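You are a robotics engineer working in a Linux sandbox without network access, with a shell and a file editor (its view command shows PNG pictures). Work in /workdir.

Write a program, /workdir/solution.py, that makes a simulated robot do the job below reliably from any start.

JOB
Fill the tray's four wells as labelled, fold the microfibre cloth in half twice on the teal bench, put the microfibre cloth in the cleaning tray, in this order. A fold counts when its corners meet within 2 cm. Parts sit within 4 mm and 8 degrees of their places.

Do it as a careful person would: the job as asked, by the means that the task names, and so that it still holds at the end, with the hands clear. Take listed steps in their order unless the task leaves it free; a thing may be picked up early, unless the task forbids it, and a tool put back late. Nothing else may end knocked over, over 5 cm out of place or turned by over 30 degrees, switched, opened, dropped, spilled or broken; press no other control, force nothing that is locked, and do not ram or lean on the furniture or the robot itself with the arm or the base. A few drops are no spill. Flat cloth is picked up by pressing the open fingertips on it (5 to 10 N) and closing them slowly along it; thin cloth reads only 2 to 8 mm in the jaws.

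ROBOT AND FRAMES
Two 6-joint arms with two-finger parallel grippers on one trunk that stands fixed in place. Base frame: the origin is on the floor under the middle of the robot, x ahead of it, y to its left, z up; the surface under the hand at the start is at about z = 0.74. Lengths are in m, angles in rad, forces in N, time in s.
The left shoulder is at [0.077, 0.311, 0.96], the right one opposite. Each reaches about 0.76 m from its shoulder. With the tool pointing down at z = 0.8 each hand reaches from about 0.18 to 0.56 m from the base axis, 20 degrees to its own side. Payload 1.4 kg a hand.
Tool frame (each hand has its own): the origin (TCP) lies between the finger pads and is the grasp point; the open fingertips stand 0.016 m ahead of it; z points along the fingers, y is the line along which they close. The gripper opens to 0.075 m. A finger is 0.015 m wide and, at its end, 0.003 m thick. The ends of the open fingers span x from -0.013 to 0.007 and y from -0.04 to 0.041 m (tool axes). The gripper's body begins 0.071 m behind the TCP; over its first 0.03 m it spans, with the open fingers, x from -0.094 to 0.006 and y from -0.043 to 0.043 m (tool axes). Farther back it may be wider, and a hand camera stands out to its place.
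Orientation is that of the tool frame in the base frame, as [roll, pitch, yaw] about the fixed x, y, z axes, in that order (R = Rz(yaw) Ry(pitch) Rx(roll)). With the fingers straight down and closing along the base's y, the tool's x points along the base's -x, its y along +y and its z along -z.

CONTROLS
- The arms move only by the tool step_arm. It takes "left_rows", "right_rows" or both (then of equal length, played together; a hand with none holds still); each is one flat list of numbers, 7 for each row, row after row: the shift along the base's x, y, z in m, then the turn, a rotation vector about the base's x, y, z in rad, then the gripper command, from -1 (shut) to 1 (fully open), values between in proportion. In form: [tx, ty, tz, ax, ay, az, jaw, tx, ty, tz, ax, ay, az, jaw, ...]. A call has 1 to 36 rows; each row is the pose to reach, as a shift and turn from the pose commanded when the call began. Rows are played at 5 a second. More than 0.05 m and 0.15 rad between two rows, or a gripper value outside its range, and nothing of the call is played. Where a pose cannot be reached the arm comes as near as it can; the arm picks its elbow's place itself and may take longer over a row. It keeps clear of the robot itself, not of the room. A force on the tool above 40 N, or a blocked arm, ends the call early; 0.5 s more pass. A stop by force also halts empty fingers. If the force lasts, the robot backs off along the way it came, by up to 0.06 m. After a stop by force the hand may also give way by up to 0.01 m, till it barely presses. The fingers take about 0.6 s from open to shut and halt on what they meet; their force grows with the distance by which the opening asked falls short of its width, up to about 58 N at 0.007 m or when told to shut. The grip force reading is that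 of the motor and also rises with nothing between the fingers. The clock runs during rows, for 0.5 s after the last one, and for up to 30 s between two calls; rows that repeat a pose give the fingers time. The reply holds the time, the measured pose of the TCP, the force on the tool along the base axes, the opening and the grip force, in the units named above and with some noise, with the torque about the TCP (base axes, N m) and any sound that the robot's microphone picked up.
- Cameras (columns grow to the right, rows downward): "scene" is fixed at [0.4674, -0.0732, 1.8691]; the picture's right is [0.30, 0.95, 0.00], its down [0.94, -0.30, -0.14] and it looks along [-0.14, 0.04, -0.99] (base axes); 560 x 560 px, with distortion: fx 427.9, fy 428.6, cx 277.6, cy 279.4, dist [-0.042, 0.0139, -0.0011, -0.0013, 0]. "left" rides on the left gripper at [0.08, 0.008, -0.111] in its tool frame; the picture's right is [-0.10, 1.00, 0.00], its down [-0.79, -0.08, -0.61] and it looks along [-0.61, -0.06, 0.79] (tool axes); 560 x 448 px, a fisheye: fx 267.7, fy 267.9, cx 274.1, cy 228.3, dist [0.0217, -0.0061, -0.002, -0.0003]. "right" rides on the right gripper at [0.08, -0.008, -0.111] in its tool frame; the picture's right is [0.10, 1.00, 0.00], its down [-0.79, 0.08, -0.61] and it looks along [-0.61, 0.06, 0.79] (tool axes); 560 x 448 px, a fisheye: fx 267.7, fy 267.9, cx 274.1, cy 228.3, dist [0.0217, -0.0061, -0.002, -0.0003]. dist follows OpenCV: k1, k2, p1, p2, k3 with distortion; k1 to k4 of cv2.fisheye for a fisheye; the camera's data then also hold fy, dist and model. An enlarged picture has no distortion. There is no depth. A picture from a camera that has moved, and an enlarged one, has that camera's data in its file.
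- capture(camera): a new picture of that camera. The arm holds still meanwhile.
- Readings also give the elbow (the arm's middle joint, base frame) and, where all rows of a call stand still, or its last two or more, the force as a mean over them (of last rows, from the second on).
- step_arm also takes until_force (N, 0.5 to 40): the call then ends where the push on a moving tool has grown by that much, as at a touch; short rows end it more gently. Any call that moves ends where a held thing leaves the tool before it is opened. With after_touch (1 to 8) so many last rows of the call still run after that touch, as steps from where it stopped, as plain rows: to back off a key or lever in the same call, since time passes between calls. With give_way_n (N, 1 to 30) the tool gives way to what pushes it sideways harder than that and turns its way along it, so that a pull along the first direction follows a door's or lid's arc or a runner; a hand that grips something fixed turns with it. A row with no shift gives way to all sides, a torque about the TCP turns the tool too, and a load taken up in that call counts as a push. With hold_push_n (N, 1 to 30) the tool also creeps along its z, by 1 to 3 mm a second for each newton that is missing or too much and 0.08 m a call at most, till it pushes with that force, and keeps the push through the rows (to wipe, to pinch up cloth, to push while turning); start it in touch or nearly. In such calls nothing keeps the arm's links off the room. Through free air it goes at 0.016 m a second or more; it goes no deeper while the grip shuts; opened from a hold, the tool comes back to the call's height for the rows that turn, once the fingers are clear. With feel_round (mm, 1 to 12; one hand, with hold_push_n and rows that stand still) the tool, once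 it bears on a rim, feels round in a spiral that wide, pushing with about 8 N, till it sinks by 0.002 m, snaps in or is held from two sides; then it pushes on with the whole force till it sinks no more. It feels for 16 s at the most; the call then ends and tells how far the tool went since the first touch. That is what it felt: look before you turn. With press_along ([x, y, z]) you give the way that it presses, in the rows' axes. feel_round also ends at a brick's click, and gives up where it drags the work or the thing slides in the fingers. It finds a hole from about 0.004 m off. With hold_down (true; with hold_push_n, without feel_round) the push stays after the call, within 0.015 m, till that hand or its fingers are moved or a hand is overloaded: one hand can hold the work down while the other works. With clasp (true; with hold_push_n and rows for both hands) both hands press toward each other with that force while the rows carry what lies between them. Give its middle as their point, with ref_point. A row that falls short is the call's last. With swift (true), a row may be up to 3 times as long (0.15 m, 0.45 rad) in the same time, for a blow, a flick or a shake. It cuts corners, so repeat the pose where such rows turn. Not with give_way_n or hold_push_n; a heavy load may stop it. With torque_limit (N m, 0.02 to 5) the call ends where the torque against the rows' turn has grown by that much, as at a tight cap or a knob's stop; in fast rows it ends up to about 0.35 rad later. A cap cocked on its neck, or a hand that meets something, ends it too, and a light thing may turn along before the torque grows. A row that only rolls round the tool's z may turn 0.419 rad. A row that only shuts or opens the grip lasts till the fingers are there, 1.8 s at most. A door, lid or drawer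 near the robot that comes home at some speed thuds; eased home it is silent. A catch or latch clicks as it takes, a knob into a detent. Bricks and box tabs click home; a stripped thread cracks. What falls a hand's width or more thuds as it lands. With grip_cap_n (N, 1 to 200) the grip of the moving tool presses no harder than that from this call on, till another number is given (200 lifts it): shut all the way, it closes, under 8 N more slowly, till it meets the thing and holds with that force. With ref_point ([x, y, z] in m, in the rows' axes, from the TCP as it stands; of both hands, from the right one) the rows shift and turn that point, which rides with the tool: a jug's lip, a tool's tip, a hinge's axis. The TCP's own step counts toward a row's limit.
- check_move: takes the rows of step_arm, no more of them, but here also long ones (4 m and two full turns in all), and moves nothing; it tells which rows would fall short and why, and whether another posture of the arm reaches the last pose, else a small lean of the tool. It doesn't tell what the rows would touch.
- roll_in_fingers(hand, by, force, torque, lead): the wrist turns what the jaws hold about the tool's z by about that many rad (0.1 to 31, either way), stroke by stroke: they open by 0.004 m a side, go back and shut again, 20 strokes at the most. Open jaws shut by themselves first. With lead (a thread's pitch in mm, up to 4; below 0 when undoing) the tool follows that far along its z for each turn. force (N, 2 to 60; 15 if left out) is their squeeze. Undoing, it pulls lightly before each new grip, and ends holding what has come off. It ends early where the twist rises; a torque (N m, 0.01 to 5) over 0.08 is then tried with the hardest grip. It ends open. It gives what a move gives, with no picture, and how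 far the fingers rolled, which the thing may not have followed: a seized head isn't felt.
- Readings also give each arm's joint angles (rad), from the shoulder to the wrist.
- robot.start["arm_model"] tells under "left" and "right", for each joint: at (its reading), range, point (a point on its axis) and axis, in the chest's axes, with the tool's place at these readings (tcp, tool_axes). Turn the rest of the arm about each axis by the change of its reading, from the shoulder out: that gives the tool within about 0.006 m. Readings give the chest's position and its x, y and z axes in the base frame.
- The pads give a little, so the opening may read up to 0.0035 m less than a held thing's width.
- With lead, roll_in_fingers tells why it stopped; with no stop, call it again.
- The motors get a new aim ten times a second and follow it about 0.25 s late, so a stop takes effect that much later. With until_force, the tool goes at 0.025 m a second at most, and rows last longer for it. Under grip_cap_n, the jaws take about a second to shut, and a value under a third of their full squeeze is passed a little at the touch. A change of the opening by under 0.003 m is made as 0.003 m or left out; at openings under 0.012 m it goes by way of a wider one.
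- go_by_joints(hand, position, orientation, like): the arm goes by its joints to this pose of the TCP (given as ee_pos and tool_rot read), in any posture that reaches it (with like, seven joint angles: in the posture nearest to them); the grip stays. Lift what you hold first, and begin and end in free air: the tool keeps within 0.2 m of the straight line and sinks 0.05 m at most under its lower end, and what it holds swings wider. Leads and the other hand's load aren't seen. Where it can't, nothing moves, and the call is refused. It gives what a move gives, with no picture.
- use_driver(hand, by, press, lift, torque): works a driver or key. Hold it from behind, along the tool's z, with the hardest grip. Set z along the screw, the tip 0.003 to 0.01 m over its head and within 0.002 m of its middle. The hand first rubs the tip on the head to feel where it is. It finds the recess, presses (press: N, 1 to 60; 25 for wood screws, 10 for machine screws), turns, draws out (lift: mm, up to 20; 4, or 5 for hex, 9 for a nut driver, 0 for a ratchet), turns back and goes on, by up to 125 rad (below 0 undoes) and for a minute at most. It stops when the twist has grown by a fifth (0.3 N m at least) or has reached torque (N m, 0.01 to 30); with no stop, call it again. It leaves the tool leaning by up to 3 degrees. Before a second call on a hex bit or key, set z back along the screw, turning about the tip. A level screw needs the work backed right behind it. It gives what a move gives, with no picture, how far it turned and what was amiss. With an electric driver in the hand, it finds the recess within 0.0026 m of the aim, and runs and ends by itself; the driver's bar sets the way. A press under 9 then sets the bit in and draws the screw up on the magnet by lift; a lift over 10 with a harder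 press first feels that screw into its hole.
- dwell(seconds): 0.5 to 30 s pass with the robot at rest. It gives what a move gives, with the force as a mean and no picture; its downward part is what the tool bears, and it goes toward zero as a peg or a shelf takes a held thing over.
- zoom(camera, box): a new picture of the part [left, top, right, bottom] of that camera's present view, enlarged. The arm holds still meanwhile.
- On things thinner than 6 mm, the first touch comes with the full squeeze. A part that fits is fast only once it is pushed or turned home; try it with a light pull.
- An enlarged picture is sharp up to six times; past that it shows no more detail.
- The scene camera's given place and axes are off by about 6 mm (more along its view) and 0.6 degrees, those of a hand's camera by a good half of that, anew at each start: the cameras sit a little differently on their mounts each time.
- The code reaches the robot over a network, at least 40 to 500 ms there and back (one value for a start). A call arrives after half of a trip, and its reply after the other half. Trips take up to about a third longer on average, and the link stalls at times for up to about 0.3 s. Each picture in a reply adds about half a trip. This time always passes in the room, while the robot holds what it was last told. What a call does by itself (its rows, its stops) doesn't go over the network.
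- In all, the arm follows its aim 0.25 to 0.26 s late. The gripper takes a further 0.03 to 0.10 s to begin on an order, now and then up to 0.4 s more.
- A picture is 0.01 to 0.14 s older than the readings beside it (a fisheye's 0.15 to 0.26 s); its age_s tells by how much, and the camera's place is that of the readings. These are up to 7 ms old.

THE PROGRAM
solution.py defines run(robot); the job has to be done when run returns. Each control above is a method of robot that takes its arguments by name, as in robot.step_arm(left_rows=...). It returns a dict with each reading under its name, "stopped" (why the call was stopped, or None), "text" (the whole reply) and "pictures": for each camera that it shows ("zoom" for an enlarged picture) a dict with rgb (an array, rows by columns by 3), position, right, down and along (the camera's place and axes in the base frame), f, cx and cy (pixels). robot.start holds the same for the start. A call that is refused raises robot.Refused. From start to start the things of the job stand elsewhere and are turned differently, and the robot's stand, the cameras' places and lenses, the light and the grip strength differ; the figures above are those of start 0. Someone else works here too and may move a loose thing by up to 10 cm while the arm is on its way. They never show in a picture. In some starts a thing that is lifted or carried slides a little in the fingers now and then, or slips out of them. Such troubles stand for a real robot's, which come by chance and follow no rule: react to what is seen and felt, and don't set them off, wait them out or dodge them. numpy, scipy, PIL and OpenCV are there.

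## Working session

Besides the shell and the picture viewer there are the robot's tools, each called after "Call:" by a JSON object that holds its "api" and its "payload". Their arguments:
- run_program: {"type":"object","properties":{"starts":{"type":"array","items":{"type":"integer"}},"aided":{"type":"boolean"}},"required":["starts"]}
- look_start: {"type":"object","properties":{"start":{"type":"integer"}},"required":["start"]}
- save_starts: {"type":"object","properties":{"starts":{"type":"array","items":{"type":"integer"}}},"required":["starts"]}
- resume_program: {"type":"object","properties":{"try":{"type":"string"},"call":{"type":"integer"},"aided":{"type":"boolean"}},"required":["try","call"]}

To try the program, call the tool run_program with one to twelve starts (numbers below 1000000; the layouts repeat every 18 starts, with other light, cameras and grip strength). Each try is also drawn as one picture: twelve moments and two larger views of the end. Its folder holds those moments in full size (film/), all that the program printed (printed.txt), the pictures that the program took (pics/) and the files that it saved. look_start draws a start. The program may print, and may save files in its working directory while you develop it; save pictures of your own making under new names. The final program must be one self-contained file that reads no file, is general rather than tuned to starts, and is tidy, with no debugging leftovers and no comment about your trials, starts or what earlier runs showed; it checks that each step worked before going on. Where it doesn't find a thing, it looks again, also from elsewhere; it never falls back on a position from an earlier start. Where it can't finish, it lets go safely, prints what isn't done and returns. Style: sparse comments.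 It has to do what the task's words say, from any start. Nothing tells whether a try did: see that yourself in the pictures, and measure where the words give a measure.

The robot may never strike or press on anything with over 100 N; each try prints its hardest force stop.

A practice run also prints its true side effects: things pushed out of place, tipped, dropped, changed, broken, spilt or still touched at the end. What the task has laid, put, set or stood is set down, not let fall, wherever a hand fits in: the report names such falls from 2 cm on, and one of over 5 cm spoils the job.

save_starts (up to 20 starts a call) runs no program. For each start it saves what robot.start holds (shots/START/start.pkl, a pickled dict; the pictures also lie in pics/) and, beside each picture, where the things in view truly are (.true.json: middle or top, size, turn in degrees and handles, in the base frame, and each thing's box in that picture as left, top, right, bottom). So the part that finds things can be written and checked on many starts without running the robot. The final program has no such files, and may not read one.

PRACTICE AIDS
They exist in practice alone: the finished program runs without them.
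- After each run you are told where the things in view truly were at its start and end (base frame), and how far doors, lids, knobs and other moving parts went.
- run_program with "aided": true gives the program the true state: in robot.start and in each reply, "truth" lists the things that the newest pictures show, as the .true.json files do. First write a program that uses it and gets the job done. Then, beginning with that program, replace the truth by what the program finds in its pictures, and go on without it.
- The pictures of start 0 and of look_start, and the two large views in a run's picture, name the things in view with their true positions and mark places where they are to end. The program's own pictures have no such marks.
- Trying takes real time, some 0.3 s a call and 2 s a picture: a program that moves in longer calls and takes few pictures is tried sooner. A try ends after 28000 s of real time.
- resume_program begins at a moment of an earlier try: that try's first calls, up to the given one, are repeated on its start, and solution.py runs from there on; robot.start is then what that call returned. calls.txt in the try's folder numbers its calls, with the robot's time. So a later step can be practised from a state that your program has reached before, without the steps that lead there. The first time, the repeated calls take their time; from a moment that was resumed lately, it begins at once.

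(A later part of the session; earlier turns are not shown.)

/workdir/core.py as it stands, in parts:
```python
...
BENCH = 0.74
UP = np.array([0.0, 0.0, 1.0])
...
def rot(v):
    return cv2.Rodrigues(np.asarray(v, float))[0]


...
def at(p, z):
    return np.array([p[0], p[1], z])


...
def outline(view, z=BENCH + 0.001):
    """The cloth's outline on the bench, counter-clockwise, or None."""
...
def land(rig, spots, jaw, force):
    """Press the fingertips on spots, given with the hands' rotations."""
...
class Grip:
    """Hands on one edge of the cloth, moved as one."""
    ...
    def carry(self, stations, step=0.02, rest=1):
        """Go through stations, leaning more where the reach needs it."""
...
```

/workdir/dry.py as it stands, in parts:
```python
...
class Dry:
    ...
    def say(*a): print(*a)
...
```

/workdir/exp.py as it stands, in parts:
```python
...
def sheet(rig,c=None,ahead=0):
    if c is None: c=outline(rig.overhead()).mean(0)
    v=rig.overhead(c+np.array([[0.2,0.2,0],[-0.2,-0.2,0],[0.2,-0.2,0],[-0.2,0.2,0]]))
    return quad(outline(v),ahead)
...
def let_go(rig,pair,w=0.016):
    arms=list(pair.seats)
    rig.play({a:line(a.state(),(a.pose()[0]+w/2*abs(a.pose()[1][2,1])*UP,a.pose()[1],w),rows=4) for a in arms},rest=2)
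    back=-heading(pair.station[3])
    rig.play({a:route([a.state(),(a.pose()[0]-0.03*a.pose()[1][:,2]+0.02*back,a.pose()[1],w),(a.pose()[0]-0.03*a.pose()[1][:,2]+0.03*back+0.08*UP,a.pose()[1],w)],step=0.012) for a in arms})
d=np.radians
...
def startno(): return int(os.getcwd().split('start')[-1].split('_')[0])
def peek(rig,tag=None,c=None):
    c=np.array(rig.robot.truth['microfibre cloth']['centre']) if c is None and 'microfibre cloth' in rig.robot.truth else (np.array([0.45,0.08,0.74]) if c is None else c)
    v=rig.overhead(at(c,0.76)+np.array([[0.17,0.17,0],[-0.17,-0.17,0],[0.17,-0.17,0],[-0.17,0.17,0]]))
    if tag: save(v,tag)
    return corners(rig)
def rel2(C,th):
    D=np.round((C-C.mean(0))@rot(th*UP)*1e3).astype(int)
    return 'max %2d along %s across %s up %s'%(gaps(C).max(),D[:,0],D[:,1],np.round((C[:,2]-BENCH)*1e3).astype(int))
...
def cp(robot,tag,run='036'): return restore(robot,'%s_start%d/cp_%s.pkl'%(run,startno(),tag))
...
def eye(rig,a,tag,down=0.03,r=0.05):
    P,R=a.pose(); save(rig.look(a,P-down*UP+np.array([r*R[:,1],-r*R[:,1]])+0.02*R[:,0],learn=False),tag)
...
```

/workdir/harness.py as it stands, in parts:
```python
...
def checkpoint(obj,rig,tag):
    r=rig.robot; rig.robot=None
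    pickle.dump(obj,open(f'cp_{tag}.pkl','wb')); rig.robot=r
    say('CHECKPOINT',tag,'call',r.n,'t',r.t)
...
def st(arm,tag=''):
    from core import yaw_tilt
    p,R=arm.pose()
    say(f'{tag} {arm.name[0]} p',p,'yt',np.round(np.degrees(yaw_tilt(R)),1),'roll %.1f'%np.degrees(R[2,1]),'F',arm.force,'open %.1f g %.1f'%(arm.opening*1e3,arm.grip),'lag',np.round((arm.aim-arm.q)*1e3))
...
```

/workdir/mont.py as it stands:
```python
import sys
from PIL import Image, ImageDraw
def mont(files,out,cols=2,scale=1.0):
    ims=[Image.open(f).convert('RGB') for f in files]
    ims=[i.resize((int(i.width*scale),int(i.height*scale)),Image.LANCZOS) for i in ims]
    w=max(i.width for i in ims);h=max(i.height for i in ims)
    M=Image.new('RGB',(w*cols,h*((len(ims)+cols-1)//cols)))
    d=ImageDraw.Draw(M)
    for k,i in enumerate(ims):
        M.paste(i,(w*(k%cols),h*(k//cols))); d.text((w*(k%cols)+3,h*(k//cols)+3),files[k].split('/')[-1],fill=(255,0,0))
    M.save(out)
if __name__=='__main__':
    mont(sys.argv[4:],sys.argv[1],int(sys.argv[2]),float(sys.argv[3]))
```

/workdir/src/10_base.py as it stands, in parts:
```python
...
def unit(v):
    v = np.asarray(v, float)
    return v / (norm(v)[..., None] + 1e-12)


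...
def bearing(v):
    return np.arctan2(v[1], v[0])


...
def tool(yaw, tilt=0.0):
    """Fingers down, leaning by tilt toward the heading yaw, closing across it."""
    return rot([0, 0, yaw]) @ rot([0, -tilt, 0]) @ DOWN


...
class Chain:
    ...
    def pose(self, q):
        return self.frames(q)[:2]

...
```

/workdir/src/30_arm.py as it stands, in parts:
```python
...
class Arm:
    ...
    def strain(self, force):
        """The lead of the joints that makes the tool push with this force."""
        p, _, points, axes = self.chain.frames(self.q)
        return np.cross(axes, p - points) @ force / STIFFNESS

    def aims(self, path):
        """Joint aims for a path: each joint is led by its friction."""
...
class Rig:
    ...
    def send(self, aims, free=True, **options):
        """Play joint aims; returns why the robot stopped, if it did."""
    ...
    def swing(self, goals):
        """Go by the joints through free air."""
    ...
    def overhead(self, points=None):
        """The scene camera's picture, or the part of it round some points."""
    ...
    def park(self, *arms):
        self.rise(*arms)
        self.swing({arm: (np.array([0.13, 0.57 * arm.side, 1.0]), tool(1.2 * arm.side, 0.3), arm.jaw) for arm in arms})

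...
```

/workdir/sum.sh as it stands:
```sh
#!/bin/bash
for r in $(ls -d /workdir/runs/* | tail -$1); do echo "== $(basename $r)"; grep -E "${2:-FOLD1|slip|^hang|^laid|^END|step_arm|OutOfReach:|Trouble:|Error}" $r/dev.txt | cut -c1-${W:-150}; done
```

Call:
{"api": "run_program", "payload": {"starts": [184,188,190,191,202,206,208,209], "aided": true}}

```text
start 184: the program ran to its end; ended at 103 s after 60 calls; force stops 0; side effects: none; picture: runs/053_start184/film.png
truly, at the start (base frame, m): air blower middle [0.396, 0.413, 0.792], turned -144.0 degrees; screen cleaner middle [0.246, 0.412, 0.794], turned 70.0 degrees; dust brush middle [0.322, 0.306, 0.781], turned 153.0 degrees; swab tube middle [0.263, 0.275, 0.779], turned -58.0 degrees; microfibre cloth middle [0.447, 0.114, 0.742], its own corners [[0.288, 0.27, 0.741], [0.288, -0.043, 0.741], [0.607, -0.039, 0.741], [0.604, 0.266, 0.741]], 98% lying open; teal bench top [0.498, -0.225, 0.74], turned -90.0 degrees; tray top [0.313, -0.215, 0.744], turned -90.0 degrees; cleaning tray middle [0.35, -0.215, 0.754], turned -90.0 degrees
truly, at the end (base frame, m): air blower middle [0.396, 0.413, 0.792], turned -144.0 degrees; screen cleaner middle [0.246, 0.412, 0.794], turned 70.0 degrees; dust brush middle [0.322, 0.306, 0.781], turned 153.0 degrees; swab tube middle [0.263, 0.275, 0.779], turned -58.0 degrees; microfibre cloth middle [0.46, 0.11, 0.742], its own corners [[0.396, 0.27, 0.741], [0.62, 0.045, 0.741], [0.622, 0.043, 0.742], [0.402, 0.27, 0.741]], 48% lying open; teal bench top [0.498, -0.225, 0.74], turned -90.0 degrees; tray top [0.313, -0.215, 0.744], turned -90.0 degrees; bridge bar middle [0.214, -0.615, 0.745], turned -90.0 degrees; thumb nut middle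 [0.27, -0.615, 0.747], turned 0.0 degrees; white phone middle [0.283, -0.49, 0.745], turned -90.0 degrees; thumb nut middle [0.328, -0.615, 0.747], turned 0.0 degrees; pressure plate middle [0.283, -0.74, 0.748], turned -90.0 degrees; green pad middle [0.423, -0.45, 0.744], turned 0.0 degrees; red pad middle [0.423, -0.78, 0.744], turned 0.0 degrees

start 188: the program ran to its end; ended at 145 s after 57 calls; force stops 0; side effects: none; picture: runs/053_start188/film.png
truly, at the start (base frame, m): air blower middle [0.382, 0.44, 0.792], turned 157.0 degrees; screen cleaner middle [0.41, 0.37, 0.794], turned 46.0 degrees; dust brush middle [0.308, 0.456, 0.781], turned 148.0 degrees; swab tube middle [0.241, 0.297, 0.779], turned -90.0 degrees; microfibre cloth middle [0.428, 0.105, 0.742], its own corners [[0.246, 0.233, 0.741], [0.296, -0.075, 0.741], [0.61, -0.02, 0.741], [0.558, 0.281, 0.741]], 99% lying open; teal bench top [0.498, -0.225, 0.74], turned -90.0 degrees; tray top [0.313, -0.215, 0.744], turned -90.0 degrees; cleaning tray middle [0.35, -0.215, 0.754], turned -90.0 degrees
truly, at the end (base frame, m): air blower middle [0.382, 0.44, 0.792], turned 157.0 degrees; screen cleaner middle [0.41, 0.37, 0.794], turned 46.0 degrees; dust brush middle [0.308, 0.456, 0.781], turned 148.0 degrees; swab tube middle [0.241, 0.297, 0.779], turned -90.0 degrees; microfibre cloth middle [0.46, 0.1, 0.744], its own corners [[0.394, 0.266, 0.741], [0.62, 0.041, 0.741], [0.617, 0.022, 0.741], [0.408, 0.258, 0.742]], 49% lying open; teal bench top [0.498, -0.225, 0.74], turned -90.0 degrees; tray top [0.313, -0.215, 0.744], turned -90.0 degrees; bridge bar middle [0.214, -0.615, 0.745], turned -90.0 degrees; thumb nut middle [0.27, -0.615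, 0.747], turned 0.0 degrees; white phone middle [0.283, -0.49, 0.745], turned -90.0 degrees; thumb nut middle [0.328, -0.615, 0.747], turned 0.0 degrees; pressure plate middle [0.283, -0.74, 0.748], turned -90.0 degrees; green pad middle [0.423, -0.45, 0.744], turned 0.0 degrees; red pad middle [0.423, -0.78, 0.744], turned 0.0 degrees

start 190: the program ran to its end; ended at 162 s after 81 calls; force stops 0; side effects: none; picture: runs/053_start190/film.png
truly, at the start (base frame, m): air blower middle [0.205, 0.399, 0.792], turned -126.0 degrees; screen cleaner middle [0.426, 0.351, 0.794], turned -79.0 degrees; dust brush middle [0.328, 0.337, 0.781], turned 8.0 degrees; swab tube middle [0.248, 0.232, 0.779], turned -112.0 degrees; microfibre cloth middle [0.441, 0.057, 0.742], its own corners [[0.249, 0.17, 0.741], [0.324, -0.133, 0.741], [0.633, -0.053, 0.741], [0.557, 0.242, 0.741]], 99% lying open; teal bench top [0.498, -0.275, 0.74], turned -90.0 degrees; tray top [0.313, -0.265, 0.744], turned -90.0 degrees; cleaning tray middle [0.35, -0.265, 0.754], turned -90.0 degrees
truly, at the end (base frame, m): air blower middle [0.205, 0.399, 0.792], turned -126.0 degrees; screen cleaner middle [0.426, 0.351, 0.794], turned -79.0 degrees; dust brush middle [0.328, 0.337, 0.781], turned 8.0 degrees; swab tube middle [0.248, 0.232, 0.779], turned -112.0 degrees; microfibre cloth middle [0.411, 0.089, 0.745], its own corners [[0.511, 0.126, 0.744], [0.491, 0.155, 0.741], [0.491, 0.16, 0.742], [0.482, 0.166, 0.741]], 28% lying open; teal bench top [0.498, -0.275, 0.74], turned -90.0 degrees; tray top [0.313, -0.265, 0.744], turned -90.0 degrees; bridge bar middle [0.214, -0.665, 0.745], turned -90.0 degrees; white phone middle [0.283, -0.54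, 0.745], turned -90.0 degrees; thumb nut middle [0.27, -0.665, 0.747], turned 0.0 degrees; thumb nut middle [0.328, -0.665, 0.747], turned 0.0 degrees; pressure plate middle [0.283, -0.79, 0.748], turned -90.0 degrees; green pad middle [0.423, -0.5, 0.744], turned 0.0 degrees

start 191: the program ran to its end; ended at 173 s after 83 calls; force stops 0; side effects: none; picture: runs/053_start191/film.png
truly, at the start (base frame, m): air blower middle [0.444, 0.444, 0.792], turned -100.0 degrees; screen cleaner middle [0.265, 0.491, 0.794], turned -112.0 degrees; dust brush middle [0.248, 0.429, 0.781], turned -83.0 degrees; swab tube middle [0.235, 0.329, 0.779], turned -120.0 degrees; microfibre cloth middle [0.398, 0.103, 0.742], its own corners [[0.239, 0.259, 0.741], [0.239, -0.054, 0.741], [0.558, -0.049, 0.741], [0.554, 0.256, 0.741]], 96% lying open; teal bench top [0.498, -0.225, 0.74], turned -90.0 degrees; tray top [0.313, -0.215, 0.744], turned -90.0 degrees; cleaning tray middle [0.35, -0.215, 0.754], turned -90.0 degrees
truly, at the end (base frame, m): air blower middle [0.444, 0.444, 0.792], turned -100.0 degrees; screen cleaner middle [0.265, 0.491, 0.794], turned -112.0 degrees; dust brush middle [0.248, 0.429, 0.781], turned -83.0 degrees; swab tube middle [0.235, 0.329, 0.779], turned -120.0 degrees; microfibre cloth middle [0.418, 0.078, 0.745], its own corners [[0.522, 0.112, 0.741], [0.525, 0.113, 0.742], [0.494, 0.144, 0.741], [0.472, 0.166, 0.741]], 29% lying open; teal bench top [0.498, -0.225, 0.74], turned -90.0 degrees; tray top [0.313, -0.215, 0.744], turned -90.0 degrees; bridge bar middle [0.214, -0.615, 0.745], turned -90.0 degrees; thumb nut middle [0.27, -0.615, 0.747], turned 0.0 degrees; white phone middle [0.283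, -0.49, 0.745], turned -90.0 degrees; thumb nut middle [0.328, -0.615, 0.747], turned 0.0 degrees; pressure plate middle [0.283, -0.74, 0.748], turned -90.0 degrees; green pad middle [0.423, -0.45, 0.744], turned 0.0 degrees; red pad middle [0.423, -0.78, 0.744], turned 0.0 degrees

start 202: the program ran to its end; ended at 165 s after 84 calls; force stops 0; side effects: none; picture: runs/053_start202/film.png
truly, at the start (base frame, m): air blower middle [0.396, 0.413, 0.792], turned -144.0 degrees; screen cleaner middle [0.246, 0.412, 0.794], turned 70.0 degrees; dust brush middle [0.322, 0.306, 0.781], turned 153.0 degrees; swab tube middle [0.263, 0.275, 0.779], turned -58.0 degrees; microfibre cloth middle [0.447, 0.114, 0.742], its own corners [[0.288, 0.27, 0.741], [0.288, -0.043, 0.741], [0.607, -0.039, 0.741], [0.604, 0.266, 0.741]], 98% lying open; teal bench top [0.498, -0.225, 0.74], turned -90.0 degrees; tray top [0.313, -0.215, 0.744], turned -90.0 degrees; cleaning tray middle [0.35, -0.215, 0.754], turned -90.0 degrees
truly, at the end (base frame, m): air blower middle [0.396, 0.413, 0.792], turned -144.0 degrees; screen cleaner middle [0.246, 0.412, 0.794], turned 70.0 degrees; dust brush middle [0.322, 0.306, 0.781], turned 153.0 degrees; swab tube middle [0.263, 0.275, 0.779], turned -58.0 degrees; microfibre cloth middle [0.405, 0.094, 0.749], its own corners [[0.482, 0.165, 0.742], [0.481, 0.178, 0.745], [0.497, 0.14, 0.743], [0.458, 0.166, 0.741]], 26% lying open; teal bench top [0.498, -0.225, 0.74], turned -90.0 degrees; tray top [0.313, -0.215, 0.744], turned -90.0 degrees; bridge bar middle [0.214, -0.615, 0.745], turned -90.0 degrees; thumb nut middle [0.27, -0.615, 0.747], turned 0.0 degrees; white phone middle [0.283, -0.49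, 0.745], turned -90.0 degrees; thumb nut middle [0.328, -0.615, 0.747], turned 0.0 degrees; pressure plate middle [0.283, -0.74, 0.748], turned -90.0 degrees; green pad middle [0.423, -0.45, 0.744], turned 0.0 degrees; red pad middle [0.423, -0.78, 0.744], turned 0.0 degrees

start 206: the program ran to its end; ended at 171 s after 81 calls; force stops 0; side effects: none; picture: runs/053_start206/film.png
truly, at the start (base frame, m): air blower middle [0.382, 0.44, 0.792], turned 157.0 degrees; screen cleaner middle [0.41, 0.37, 0.794], turned 46.0 degrees; dust brush middle [0.308, 0.456, 0.781], turned 148.0 degrees; swab tube middle [0.241, 0.297, 0.779], turned -90.0 degrees; microfibre cloth middle [0.428, 0.105, 0.742], its own corners [[0.246, 0.233, 0.741], [0.296, -0.075, 0.741], [0.61, -0.02, 0.741], [0.558, 0.281, 0.741]], 99% lying open; teal bench top [0.498, -0.225, 0.74], turned -90.0 degrees; tray top [0.313, -0.215, 0.744], turned -90.0 degrees; cleaning tray middle [0.35, -0.215, 0.754], turned -90.0 degrees
truly, at the end (base frame, m): air blower middle [0.382, 0.44, 0.792], turned 157.0 degrees; screen cleaner middle [0.41, 0.37, 0.794], turned 46.0 degrees; dust brush middle [0.308, 0.456, 0.781], turned 148.0 degrees; swab tube middle [0.241, 0.297, 0.779], turned -90.0 degrees; microfibre cloth middle [0.406, 0.085, 0.747], its own corners [[0.483, 0.142, 0.741], [0.504, 0.153, 0.741], [0.501, 0.144, 0.743], [0.457, 0.144, 0.741]], 26% lying open; teal bench top [0.498, -0.225, 0.74], turned -90.0 degrees; tray top [0.313, -0.215, 0.744], turned -90.0 degrees; bridge bar middle [0.214, -0.615, 0.745], turned -90.0 degrees; thumb nut middle [0.27, -0.615, 0.747], turned 0.0 degrees; white phone middle [0.283, -0.49, 0.745], turned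 -90.0 degrees; thumb nut middle [0.328, -0.615, 0.747], turned 0.0 degrees; pressure plate middle [0.283, -0.74, 0.748], turned -90.0 degrees; green pad middle [0.423, -0.45, 0.744], turned 0.0 degrees; red pad middle [0.423, -0.78, 0.744], turned 0.0 degrees

start 208: the program ran to its end; ended at 164 s after 80 calls; force stops 0; side effects: none; picture: runs/053_start208/film.png
truly, at the start (base frame, m): air blower middle [0.205, 0.399, 0.792], turned -126.0 degrees; screen cleaner middle [0.426, 0.351, 0.794], turned -79.0 degrees; dust brush middle [0.328, 0.337, 0.781], turned 8.0 degrees; swab tube middle [0.248, 0.232, 0.779], turned -112.0 degrees; microfibre cloth middle [0.441, 0.057, 0.742], its own corners [[0.249, 0.17, 0.741], [0.324, -0.133, 0.741], [0.633, -0.053, 0.741], [0.557, 0.242, 0.741]], 99% lying open; teal bench top [0.498, -0.275, 0.74], turned -90.0 degrees; tray top [0.313, -0.265, 0.744], turned -90.0 degrees; cleaning tray middle [0.35, -0.265, 0.754], turned -90.0 degrees
truly, at the end (base frame, m): air blower middle [0.205, 0.399, 0.792], turned -126.0 degrees; screen cleaner middle [0.426, 0.351, 0.794], turned -79.0 degrees; dust brush middle [0.328, 0.337, 0.781], turned 8.0 degrees; swab tube middle [0.248, 0.232, 0.779], turned -112.0 degrees; microfibre cloth middle [0.411, 0.087, 0.748], its own corners [[0.487, 0.157, 0.741], [0.508, 0.15, 0.741], [0.505, 0.138, 0.743], [0.466, 0.156, 0.741]], 25% lying open; teal bench top [0.498, -0.275, 0.74], turned -90.0 degrees; tray top [0.313, -0.265, 0.744], turned -90.0 degrees; bridge bar middle [0.214, -0.665, 0.745], turned -90.0 degrees; white phone middle [0.283, -0.54, 0.745], turned -90.0 degrees; thumb nut middle [0.27, -0.665, 0.747], turned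 0.0 degrees; thumb nut middle [0.328, -0.665, 0.747], turned 0.0 degrees; pressure plate middle [0.283, -0.79, 0.748], turned -90.0 degrees; green pad middle [0.423, -0.5, 0.744], turned 0.0 degrees

start 209: the program ran to its end; ended at 126 s after 60 calls; force stops 0; side effects: none; picture: runs/053_start209/film.png
truly, at the start (base frame, m): air blower middle [0.444, 0.444, 0.792], turned -100.0 degrees; screen cleaner middle [0.265, 0.491, 0.794], turned -112.0 degrees; dust brush middle [0.248, 0.429, 0.781], turned -83.0 degrees; swab tube middle [0.235, 0.329, 0.779], turned -120.0 degrees; microfibre cloth middle [0.398, 0.103, 0.742], its own corners [[0.239, 0.259, 0.741], [0.239, -0.054, 0.741], [0.558, -0.049, 0.741], [0.554, 0.256, 0.741]], 96% lying open; teal bench top [0.498, -0.225, 0.74], turned -90.0 degrees; tray top [0.313, -0.215, 0.744], turned -90.0 degrees; cleaning tray middle [0.35, -0.215, 0.754], turned -90.0 degrees
truly, at the end (base frame, m): air blower middle [0.444, 0.444, 0.792], turned -100.0 degrees; screen cleaner middle [0.265, 0.491, 0.794], turned -112.0 degrees; dust brush middle [0.248, 0.429, 0.781], turned -83.0 degrees; swab tube middle [0.235, 0.329, 0.779], turned -120.0 degrees; microfibre cloth middle [0.458, 0.103, 0.744], its own corners [[0.391, 0.268, 0.741], [0.617, 0.045, 0.741], [0.616, 0.023, 0.741], [0.406, 0.26, 0.742]], 47% lying open; teal bench top [0.498, -0.225, 0.74], turned -90.0 degrees; tray top [0.313, -0.215, 0.744], turned -90.0 degrees; bridge bar middle [0.214, -0.615, 0.745], turned -90.0 degrees; thumb nut middle [0.27, -0.615, 0.747], turned 0.0 degrees; white phone middle [0.283, -0.49, 0.745], turned -90.0 degrees; thumb nut middle [0.328, -0.615, 0.747],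 turned 0.0 degrees; pressure plate middle [0.283, -0.74, 0.748], turned -90.0 degrees; green pad middle [0.423, -0.45, 0.744], turned 0.0 degrees; red pad middle [0.423, -0.78, 0.744], turned 0.0 degrees
```

```bash
cd /workdir && W=220 ./sum.sh 8 "FOLD1|PARAM|off|slip|hang|END|step_arm|Reach:|Error"
```

```text
== 053_start184
   off [ 2.  -1.7  0.8]
   off [-3.3 -0.1  1.6]
   [42 step_arm t=52.7] ['stopped in row 8 (right hand): the held thing left the tool; the commanded pose is now the measured one']
   [43 step_arm t=61.2] ['stopped in row 11 (right hand): the held thing left the tool; the commanded pose is now the measured one']
FOLD1 near-far L [-4.  4.  0.] R [ 0.  3. -1.]
PARAM (0.002, 0.022) (8, 44) (8, 9) (0.074, 0.074) width 143
core.OutOfReach: the left hand cannot reach [0.48 0.19 0.83]
== 053_start188
   off [-1.2 -0.7  0.3]
   off [3.5 3.1 2. ]
   [40 step_arm t=87.0] ['stopped in row 14 (left hand): the held thing left the tool; the commanded pose is now the measured one']
FOLD1 near-far L [-4. 16. -1.] R [16. 11.  0.]
PARAM (0.002, 0.022) (8, 44) (8, 9) (0.074, 0.074) width 139
core.OutOfReach: the left hand cannot reach [0.47 0.18 0.83]
== 053_start190
   off [-1.6  0.7 -1.1]
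   off [1.3 0.3 0.3]
   [51 step_arm t=87.2] ["left hand out of reach, approached as far as the arm can: row 2 (row 2: the arm would meet the robot's body; short by 0.006 m and 0.0 rad)"]
FOLD1 near-far L [ 1.  4. -2.] R [-1.  2. -2.]
PARAM (0.002, 0.022) (8, 44) (8, 9) (0.074, 0.074) width 140
slip [ 4. -2.]
   off [-1.   0.5 -0.7]
   off [-1.1  2.6 -1.1]
slip [23.  1.] moved B,T left [18. 38.] right [23. 25.]
hang max 71 along [-27   4  28  -6] across [-26   9   9   8] up [ 1 26 28 29]
END max 49 along [ 17  -3  -3 -12] across [-26   3   8  14] up [4 1 2 1]
== 053_start191
   off [-1.9  0.2 -1.5]
   off [-1.4 -2.7 -3.1]
   [53 step_arm t=99.3] ["left hand out of reach, approached as far as the arm can: row 2 (row 2: the arm would meet the robot's body; short by 0.014 m and 0.0 rad)"]
FOLD1 near-far L [-1.  8. -2.] R [15.  6. -1.]
PARAM (0.002, 0.022) (8, 44) (8, 9) (0.074, 0.074) width 147
slip [ 8. -6.]
   off [-0.2  2.7 -1.6]
   off [-4.1  2.8 -7.3]
slip [14.  1.] moved B,T left [21. 28.] right [21. 27.]
hang max 69 along [-37  32  18 -12] across [-12 -11   2  20] up [ 1  1 11 26]
END max 75 along [ 19  22  -9 -31] across [-22 -21  10  32] up [1 2 1 1]
== 053_start202
   off [-2.1  1.9  0.7]
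   off [2.1 2.9 2.5]
FOLD1 near-far L [-12.  19.  -1.] R [33. 16.  0.]
PARAM (0.002, 0.022) (8, 44) (8, 9) (0.074, 0.074) width 145
slip [ 21. -14.]
   off [ 0.9 -0.3  1.2]
   off [0.6 1.4 1.2]
slip [ 15. -16.] moved B,T left [43. 37.] right [35. 33.]
hang max 63 along [-15   5  22 -12] across [  9   9 -28  10] up [27 28 15 52]
END max 47 along [  3   2  18 -21] across [  3  16 -22   4] up [2 5 3 1]
== 053_start206
   off [-1.3  0.7  0.3]
   off [1.8 1.6 1.4]
FOLD1 near-far L [-5. 14. -1.] R [16. 12.  0.]
PARAM (0.002, 0.022) (8, 44) (8, 9) (0.074, 0.074) width 142
slip [ 13. -12.]
   off [-0.3  3.7  0.9]
   off [1.7 1.1 0. ]
slip [18. -1.] moved B,T left [33. 38.] right [20. 30.]
hang max 49 along [-16  14  15 -13] across [-2 10 -5 -3] up [27  8 12 47]
END max 48 along [ -3  18  15 -29] across [-4  7 -2 -2] up [1 1 3 1]
== 053_start208
   off [-0.6  1.3 -1. ]
   off [0.5 2.4 0.2]
   [50 step_arm t=80.0] ["left hand out of reach, approached as far as the arm can: row 3 (row 3: the arm would meet the robot's body; short by 0.005 m and 0.017 rad)"]
FOLD1 near-far L [-1. 11. -2.] R [16. 11.  0.]
PARAM (0.002, 0.022) (8, 44) (8, 9) (0.074, 0.074) width 143
slip [ 11. -11.]
   off [ 0.5 -1.3 -0.8]
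   off [-1.2  3.3 -1.1]
slip [16.  1.] moved B,T left [29. 34.] right [28. 40.]
hang max 55 along [ -8   7  21 -20] across [  8   1 -12   3] up [24  8 12 45]
END max 43 along [ -5  17  14 -25] across [  7   0 -12   6] up [1 1 3 1]
== 053_start209
   off [-3.9 -0.4 -1.9]
   off [-1.2 -0.  -3.4]
   [43 step_arm t=73.0] ['stopped in row 13 (right hand): the held thing left the tool; the commanded pose is now the measured one']
   [54 step_arm t=110.5] ["left hand out of reach, approached as far as the arm can: row 2 (row 2: the arm would meet the robot's body; short by 0.016 m and 0.052 rad)"]
FOLD1 near-far L [-5. 16. -1.] R [17. 15.  0.]
PARAM (0.002, 0.022) (8, 44) (8, 9) (0.074, 0.074) width 145
core.OutOfReach: the left hand cannot reach [0.47 0.19 0.83]
```

```bash
cd /workdir && for r in runs/02[6-9]_* runs/03[0-9]_* runs/04[0-9]_*; do if grep -q "^END" $r/dev.txt 2>/dev/null; then echo "$(basename $r) $(grep -E '^slip' $r/dev.txt | tail -1 | cut -c1-18) | $(grep -E '^END' $r/dev.txt | tail -1)"; fi; done
```

```text
034_start11 slip [ 6. -0.] | END max 25 along [  1   7   7 -17] across [-2 -1  4 -2] up [1 2 3 1]
036_start136 slip [13. 13.] | END max 29 along [  9   9  -5 -12] across [ -4 -11   7   9] up [2 6 4 3]
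036_start137 slip [10.  6.] | END max 29 along [  9   8  -2 -15] across [-6 -9  6  9] up [2 4 5 1]
036_start154 slip [13. -2.] | END max 21 along [10  0 -1 -8] across [-4 -1 -4  8] up [2 4 6 1]
036_start166 slip [ 6. -5.] | END max 19 along [-1  5  2 -6] across [10 -8  4 -6] up [2 4 5 1]
036_start172 slip [15.  1.] | END max 20 along [ 5  2 -4 -4] across [ 9 -5  5 -9] up [3 4 6 1]
036_start173 slip [13. 11.] | END max 48 along [ 16  18  -5 -29] across [ -1  -1  14 -12] up [1 5 1 1]
040_start173 slip [ 4. -2.] | END max 35 along [ 1  2  2 -5] across [-17  -7   7  17] up [2 5 3 4]
041_start136 slip [-1.  1.] | END max 39 along [ -4 -16  15   5] across [-14  -8  -2  24] up [14  1 11  8]
042_start134 slip [3. 0.] | END max 71 along [  4   8   2 -14] across [-38 -15  23  30] up [4 5 2 1]
045_start173 slip [ 4. -1.] mov | END max 24 along [-7 -2  3  7] across [-14   3   7   5] up [1 2 1 5]
048_start173 slip [17. 13.] mov | END max 192 along [111 -73 -20 -17] across [ 36 -18  -6 -12] up [1 1 3 3]
```

```bash
cd /workdir && rm -f tmp/m.png && python mont.py tmp/m.png 4 0.6 runs/053_start{206,208,190,191}/z1.png runs/053_start{206,208,190,191}/e.png && echo ok
```

```text
ok
```

View /workdir/tmp/m.png

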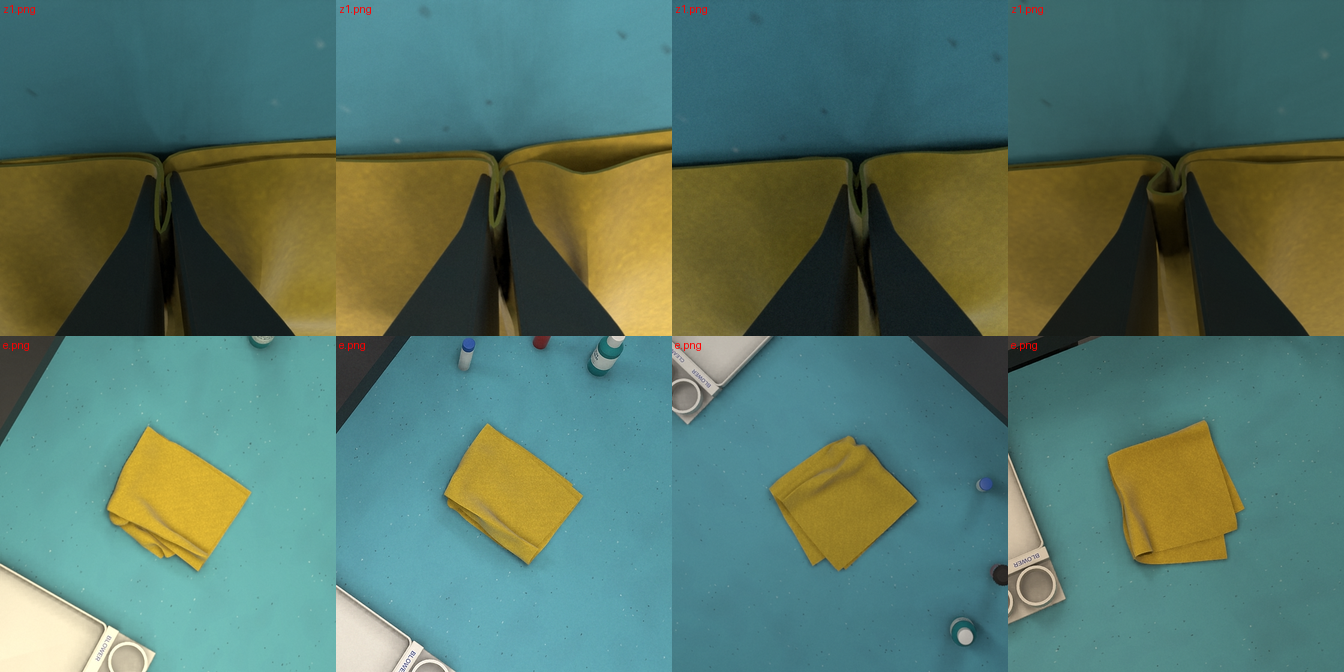

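```bash
cd /workdir && for r in runs/02[89]_* runs/03[0-9]_* runs/04[0-9]_* runs/05[0-2]_*; do if grep -q "^slip" $r/dev.txt 2>/dev/null; then echo "$(basename $r) $(grep -E '^PARAM' $r/dev.txt | tail -1 | cut -c7-45) | Fz $(grep -E '^press' $r/dev.txt | tail -2 | sed -E 's/.*F \[[^]]* ([-0-9.]+) *\].*/\1/' | tr '\n' ' ') | $(grep -E '^slip' $r/dev.txt | cut -c6-16 | tr -d ' \n' | cut -c1-70)"; fi; done
```

```text
030_start10  | Fz 14.3 9.6  | [4.2.]
030_start28  | Fz 6.5 11.3  | [2.2.]
030_start29  | Fz 6.7 10.7  | [9.2.]
030_start46  | Fz 9.2 12.  | [5.2.]
030_start47  | Fz 8.7 11.1  | [14.1.]
030_start58  | Fz 9.4 14.7  | [16.-0.]
030_start65  | Fz 13.4 9.6  | [8.0.]
030_start76  | Fz 6. 15.1  | [3.8.]
030_start94  | Fz 10.4 15.1  | [1.10.]
033_start62  | Fz 10. 14.3  | [10.-0.]
034_start11  | Fz 11.2 9.2  | [6.-0.]
035_start80  | Fz 14.2 11.7  | [8.-1.]
036_start136  | Fz 13.7 10.7  | [13.13.]
036_start137  | Fz 11. 10.6  | [10.6.]
036_start154  | Fz 11.7 11.2  | [13.-2.]
036_start166  | Fz 13.6 12.9  | [6.-5.]
036_start172  | Fz 13.7 12.1  | [15.1.]
036_start173  | Fz 11.5 9.6  | [13.11.]
037_start173  | Fz  | [3.-1.]
038_start136  | Fz  | [1.4.]
039_start134  | Fz  | [6.-1.]
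040_start173  | Fz  | [4.-2.]
041_start136  | Fz  | [-1.1.]
042_start134  | Fz  | [3.0.]
043_start173  | Fz 10.9 11.7  | [4.-3.][5.-3.]m[4.-2.]m[4.-2.]m[7.-1.]m[11.-1.]m
044_start136  | Fz 12.2 11.2  | [-1.1.][1.1.]mov[0.2.]mov[0.3.]mov[1.4.]mov[2.11.]m
045_start173 share 0.4 w 0.062 F 10 pace 0.005 shift | Fz  | [4.-4.][4.-1.]m
046_start136 share 0.4 w 0.062 F 10 pace 0.005 shift | Fz  | [-1.1.][2.18.]m
047_start172 share 0.4 w 0.062 F 10 pace 0.005 shift | Fz  | [2.-1.][11.21.]m
048_start173 share 0.4 w 0.046 F 10 pace 0.005 shift | Fz  | [4.-4.][17.13.]m
049_start136 share 0.4 w 0.046 F 10 pace 0.005 shift | Fz  | [-1.1.][-0.5.]m
050_start172 share 0.4 w 0.046 F 10 pace 0.005 shift | Fz  | [2.-1.][2.-1.]m
```

```bash
cd /workdir && ls runs/03[7-9]_*/*.png runs/04[0-5]_*/*.png runs/05[12]_*/*.png | grep -v film | sed 's#runs/##' | tr '\n' ' '; rm -f tmp/m.png; python mont.py tmp/m.png 3 0.75 runs/040_start173/sg.png runs/041_start136/sg.png runs/042_start134/sg.png runs/044_start136/z1.png runs/044_start136/z2.png runs/044_start136/z4.png
```

```text
037_start173/sg.png 038_start136/sg.png 039_start134/sg.png 040_start173/e.png 040_start173/l0.png 040_start173/l1.png 040_start173/sg.png 040_start173/u.png 040_start173/v0.png 040_start173/v1.png 041_start136/e.png 041_start136/l0.png 041_start136/l1.png 041_start136/sg.png 041_start136/u.png 041_start136/v0.png 041_start136/v1.png 042_start134/e.png 042_start134/l0.png 042_start134/l1.png 042_start134/sg.png 042_start134/u.png 042_start134/v0.png 042_start134/v1.png 043_start173/u.png 043_start173/z0.png 043_start173/z1.png 043_start173/z2.png 043_start173/z3.png 043_start173/z4.png 043_start173/z5.png 044_start136/u.png 044_start136/z0.png 044_start136/z1.png 044_start136/z2.png 044_start136/z3.png 044_start136/z4.png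 044_start136/z5.png 045_start173/e.png 045_start173/l.png 045_start173/sg.png 045_start173/u.png 051_start136/u.png 051_start136/z0.png 051_start136/z1.png 051_start136/z2.png 051_start136/z3.png 052_start137/u.png 052_start137/z0.png 052_start137/z1.png 052_start137/z2.png 052_start137/z3.png 
```

View /workdir/tmp/m.png

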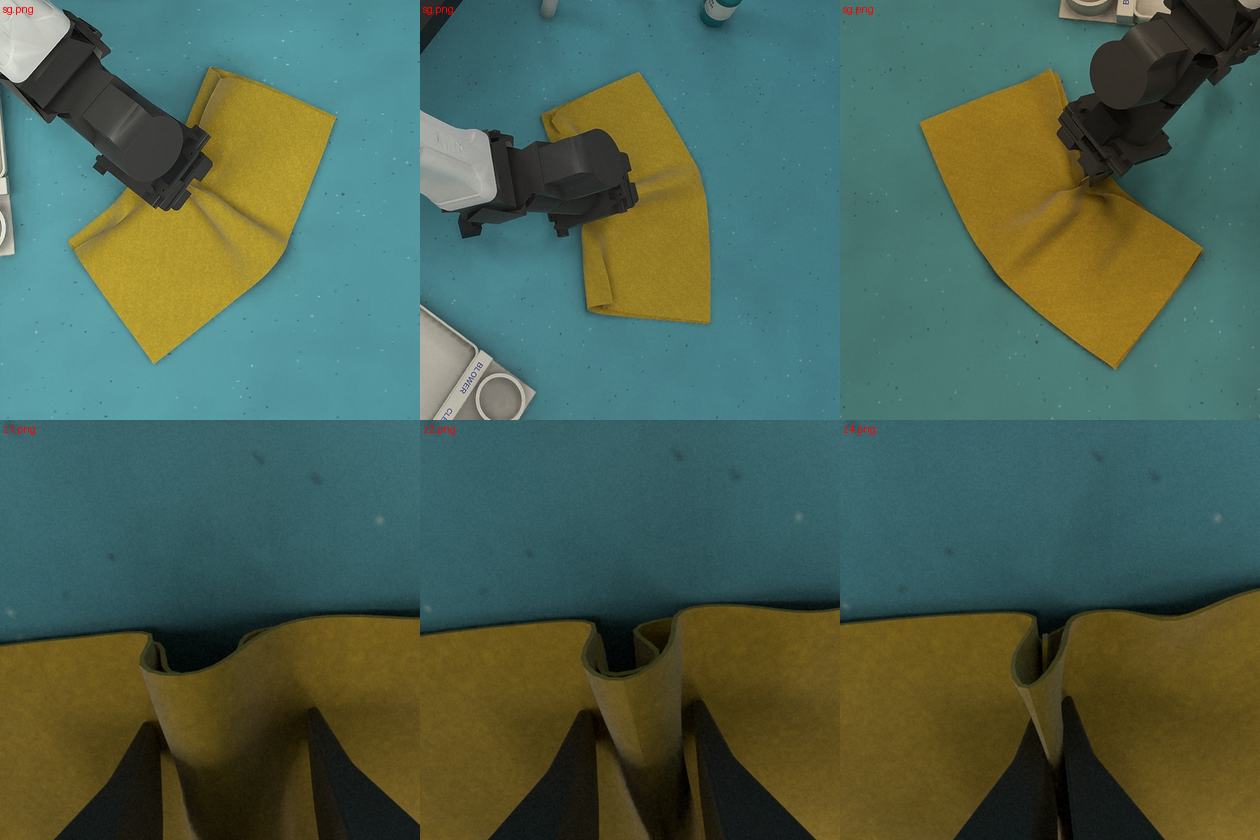

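```bash
cd /workdir && grep -H "CHECKPOINT f2" runs/036_start{154,166,172}/dev.txt runs/028_start{80,98}/dev.txt runs/034_start11/dev.txt runs/035_start80/dev.txt; cat >> exp.py <<'EOF'
def edge_scoop(rig,a,e,u,depth=0.03,gap=0.012,force=6,tilt=20,thick=0.0055,flip=1,pace=0.004):
    w=depth+gap; ahead=bearing(u)
    R=rot(ahead*UP)@rot([0,-thick/w,0])@tool(flip*np.pi/2,d(tilt))
    spot=at(e+(depth-w/2)*u,BENCH+thick/2)
    rig.swing({a:(at(spot,0.83),R,w)})
    land(rig,{a:(spot,R)},w,force); st(a,'press'); eye(rig,a,'t0',0.0); C0=peek(rig)
    P,Q=a.pose(); push=a.strain(-force*UP); jaws=np.arange(w,0.008,-pace)
    path=a.aims([(P+(w-j)/2*u,Q,j) for j in jaws[1:]]); path=[(q+push,j) for q,j in path]
    half=len(path)//2
    rig.send({a:path[:half]+path[half-1:half]},free=False); eye(rig,a,'t1',0.0)
    stop=rig.send({a:path[half:]+[(path[-1][0],0.0)]*3},free=False)
    if stop: rig.send({a:[(path[-1][0],a.opening)]+[(path[-1][0],0.0)]*4},free=False)
    st(a,'shut'); eye(rig,a,'t2',0.0); C=peek(rig); say('scooped',rel2(C,ahead),'moved',np.round((C-C0)@u*1e3))
    return Grip(rig,[a],ahead)
def transfer(rig,depth=0.03,height=0.06,basin=np.array([0.313,-0.215,0.744])):
    Rr=rig.right; say('before',rel2(peek(rig),0)); C=sheet(rig,c=np.array([0.42,0.09,0.74]))
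    v=unit(at(C[0]-C[1],0)); u=np.cross(v,UP)
    P=outline(rig.overhead((C[0]+C[1])/2+np.array([[0.1,0.1,0],[-0.1,-0.1,0]])),BENCH+0.006); m=C.mean(0); near=P[np.abs((P-m)@v)<0.01]; e=near[np.argmin(near@u)]; e=e-((e-m)@v)*v
    pair=edge_scoop(rig,Rr,e,u,depth); checkpoint(pair,rig,'g3'); m=pair.station; t=d(90)
    pair.carry([np.r_[m[:2],BENCH+height,m[3],0.1]],0.01); say('lifted',rel2(peek(rig,'u'),0))
    pair.carry([np.r_[basin[0],basin[1]+0.19,BENCH+height,d(60),0.2],np.r_[basin[0],basin[1]+0.08,BENCH+height,t,0.3]],0.012); say('rim',rel2(peek(rig,'r'),t))
    pair.carry([np.r_[basin[0],basin[1]-0.01,BENCH+height,t,0.4],np.r_[basin[0],basin[1]-0.05,basin[2]+0.015,t,0.6]],0.012); say('laid',rel2(peek(rig,'l'),t))
    let_go(rig,pair,0.03); rig.park(Rr); say('END',rel2(peek(rig,'e'),t))
EOF
cat > solution.py <<'EOF'
import sys; sys.path.insert(0,'/workdir')
from exp import *
@guarded
def run(robot):
    transfer(cp(robot,'f2'),basin=np.array([0.313,-0.265 if startno()%18==10 else -0.215,0.744]))
EOF
python dry.py 036_start154 f2 -1
```

```text
runs/036_start154/dev.txt:CHECKPOINT f2 call 81 t 155.7
runs/036_start166/dev.txt:CHECKPOINT f2 call 81 t 185.4
runs/036_start172/dev.txt:CHECKPOINT f2 call 79 t 158.3
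runs/028_start80/dev.txt:CHECKPOINT f2 call 94 t 174.3
runs/028_start98/dev.txt:CHECKPOINT f2 call 93 t 172.2
before max  0 along [0 0 0 0] across [0 0 0 0] up [-740 -740 -740 -740]
press r p [0.3267 0.0599 0.7577] yt [92.3 16.5] roll -3.7 F [0 0 0] open 42.0 g 0.0 lag [  5.  68.  25. -79.  -8.  -4.]
shut r p [0.3341 0.0496 0.7576] yt [92.3 13.1] roll -1.1 F [0 0 0] open 4.0 g 0.0 lag [-11.  45.  20. -50.  10. -19.]
scooped max  0 along [0 0 0 0] across [0 0 0 0] up [-740 -740 -740 -740] moved [0. 0. 0. 0.]
lifted max  0 along [0 0 0 0] across [0 0 0 0] up [-740 -740 -740 -740]
08,BENCH+height,t,0.3]],0.012); say('rim',rel2(peek(rig,'r'),t))
    ~~~~~~~~~~^^^^^^^^^^^^^^^^^^^^^^^^^^^^^^^^^^^^^^^^^^^^^^^^^^^^^^^^^^^^^^^^^^^^^^^^^^^^^^^^^^^^^^^^^^^^^^^^^^^^^^^^^^^^^^^
  File "/workdir/core.py", line 851, in carry
    stop = self.rig.play({arm: [(*self.poses(row)[arm], arm.jaw) for row in rows] for arm in self.seats}, rest)
  File "/workdir/core.py", line 558, in play
    aims[arm] = arm.aims(path[:-1] + ease if far else path)
                ~~~~~~~~^^^^^^^^^^^^^^^^^^^^^^^^^^^^^^^^^^^
  File "/workdir/core.py", line 435, in aims
    raise OutOfReach(f'the {self.name} hand cannot reach {np.round(p, 2)}')
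core.OutOfReach: the right hand cannot reach [ 0.3  -0.1   0.81]
```

```bash
cd /workdir && cat >> exp.py <<'EOF'
def side_edge(rig,i,j):
    C=sheet(rig,c=np.array([0.42,0.09,0.74])); v=unit(at(C[i]-C[j],0)); u=np.cross(v,UP); m=C.mean(0)
    P=outline(rig.overhead(m+np.array([[0.12,0.12,0],[-0.12,-0.12,0],[0.12,-0.12,0],[-0.12,0.12,0]])),BENCH+0.006)
    near=P[np.abs((P-m)@v)<0.01]; e=near[np.argmin(near@u)]; return e-((e-m)@v)*v,u
def transfer(rig,side,depth=0.03,height=0.06,basin=np.array([0.313,-0.215,0.744])):
    Rr=rig.right; say('before',rel2(peek(rig),0)); e,u=side_edge(rig,side,side+1)
    pair=edge_scoop(rig,Rr,e,u,depth,flip=1-2*side,tilt=(15,10)[side]); checkpoint(pair,rig,'g3'); m=pair.station; t=d(90)*side
    pair.carry([np.r_[m[:2]+0.02*u[:2],BENCH+height,m[3],0.1]],0.01); say('lifted',rel2(peek(rig,'u'),0))
    if side:
        pair.carry([np.r_[basin[0],basin[1]+0.13,BENCH+height,t,0.2],np.r_[basin[0],basin[1]+0.06,BENCH+height,t,0.3]],0.012); say('rim',rel2(peek(rig,'r'),0))
        pair.carry([np.r_[basin[0],basin[1]-0.01,BENCH+height,t,0.4],np.r_[basin[0],basin[1]-0.05,basin[2]+0.015,t,0.6]],0.012)
    else:
        pair.carry([np.r_[m[:2]-0.07*u[:2],BENCH+height,m[3],0.3]],0.012); say('rim',rel2(peek(rig,'r'),0))
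        pair.carry([np.r_[m[:2]-0.11*u[:2],BENCH+0.015,m[3],0.6]],0.012)
    say('laid',rel2(peek(rig,'l'),0))
    let_go(rig,pair,0.03); rig.park(Rr); say('END',rel2(peek(rig,'e'),0))
EOF
cat > solution.py <<'EOF'
import sys; sys.path.insert(0,'/workdir')
from exp import *
@guarded
def run(robot):
    transfer(cp(robot,'f2'),int(startno()==172),basin=np.array([0.313,-0.265 if startno()%18==10 else -0.215,0.744]))
EOF
python dry.py 036_start154 f2 -1 | tail -2;  python dry.py 036_start172 f2 -1 | tail -2
```

```text
laid max  0 along [0 0 0 0] across [0 0 0 0] up [-740 -740 -740 -740]
END max  0 along [0 0 0 0] across [0 0 0 0] up [-740 -740 -740 -740]
laid max  0 along [0 0 0 0] across [0 0 0 0] up [-740 -740 -740 -740]
END max  0 along [0 0 0 0] across [0 0 0 0] up [-740 -740 -740 -740]
```

Call:
{"api": "resume_program", "payload": {"try": "036_start154", "call": 81, "aided": true}}

```text
start 154: the program ran to its end; ended at 199 s after 26 calls; force stops 0; side effects: none; picture: runs/054_start154/film.png
truly, at the start (base frame, m): air blower middle [0.205, 0.399, 0.792], turned -126.0 degrees; screen cleaner middle [0.426, 0.351, 0.794], turned -79.0 degrees; dust brush middle [0.328, 0.337, 0.781], turned 8.0 degrees; swab tube middle [0.248, 0.232, 0.779], turned -112.0 degrees; microfibre cloth middle [0.441, 0.057, 0.742], its own corners [[0.249, 0.17, 0.741], [0.324, -0.133, 0.741], [0.633, -0.053, 0.741], [0.557, 0.242, 0.741]], 99% lying open; teal bench top [0.498, -0.275, 0.74], turned -90.0 degrees; tray top [0.313, -0.265, 0.744], turned -90.0 degrees; cleaning tray middle [0.35, -0.265, 0.754], turned -90.0 degrees
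truly, at the end (base frame, m): air blower middle [0.205, 0.399, 0.792], turned -126.0 degrees; screen cleaner middle [0.426, 0.351, 0.794], turned -79.0 degrees; dust brush middle [0.328, 0.337, 0.781], turned 8.0 degrees; swab tube middle [0.248, 0.232, 0.779], turned -112.0 degrees; microfibre cloth middle [0.323, 0.077, 0.746], its own corners [[0.416, 0.145, 0.744], [0.397, 0.146, 0.744], [0.379, 0.149, 0.745], [0.396, 0.155, 0.741]], 27% lying open; teal bench top [0.498, -0.275, 0.74], turned -90.0 degrees; tray top [0.313, -0.265, 0.744], turned -90.0 degrees; bridge bar middle [0.214, -0.665, 0.745], turned -90.0 degrees; white phone middle [0.283, -0.54, 0.745], turned -90.0 degrees; thumb nut middle [0.27, -0.665, 0.747], turned 0.0 degrees; thumb nut middle [0.328, -0.665, 0.747], turned 0.0 degrees; pressure plate middle [0.283, -0.79, 0.748], turned -90.0 degrees; green pad middle [0.423, -0.5, 0.744], turned 0.0 degrees
```

Call:
{"api": "resume_program", "payload": {"try": "036_start172", "call": 79, "aided": true}}

```text
start 172: the program ran to its end; ended at 198 s after 25 calls; force stops 0; side effects: none; picture: runs/055_start172/film.png
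truly, at the start (base frame, m): air blower middle [0.205, 0.399, 0.792], turned -126.0 degrees; screen cleaner middle [0.426, 0.351, 0.794], turned -79.0 degrees; dust brush middle [0.328, 0.337, 0.781], turned 8.0 degrees; swab tube middle [0.248, 0.232, 0.779], turned -112.0 degrees; microfibre cloth middle [0.441, 0.057, 0.742], its own corners [[0.249, 0.17, 0.741], [0.324, -0.133, 0.741], [0.633, -0.053, 0.741], [0.557, 0.242, 0.741]], 99% lying open; teal bench top [0.498, -0.275, 0.74], turned -90.0 degrees; tray top [0.313, -0.265, 0.744], turned -90.0 degrees; cleaning tray middle [0.35, -0.265, 0.754], turned -90.0 degrees
truly, at the end (base frame, m): air blower middle [0.205, 0.399, 0.792], turned -126.0 degrees; screen cleaner middle [0.426, 0.351, 0.794], turned -79.0 degrees; dust brush middle [0.328, 0.337, 0.781], turned 8.0 degrees; swab tube middle [0.248, 0.232, 0.779], turned -112.0 degrees; microfibre cloth middle [0.313, -0.27, 0.752], its own corners [[0.374, -0.174, 0.748], [0.375, -0.192, 0.749], [0.375, -0.195, 0.75], [0.358, -0.173, 0.745]], 25% lying open; teal bench top [0.498, -0.275, 0.74], turned -90.0 degrees; tray top [0.313, -0.265, 0.744], turned -90.0 degrees; bridge bar middle [0.214, -0.665, 0.745], turned -90.0 degrees; white phone middle [0.283, -0.54, 0.745], turned -90.0 degrees; thumb nut middle [0.27, -0.665, 0.747], turned 0.0 degrees; thumb nut middle [0.328, -0.665, 0.747], turned 0.0 degrees; pressure plate middle [0.283, -0.79, 0.748], turned -90.0 degrees; green pad middle [0.423, -0.5, 0.744], turned 0.0 degrees
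```

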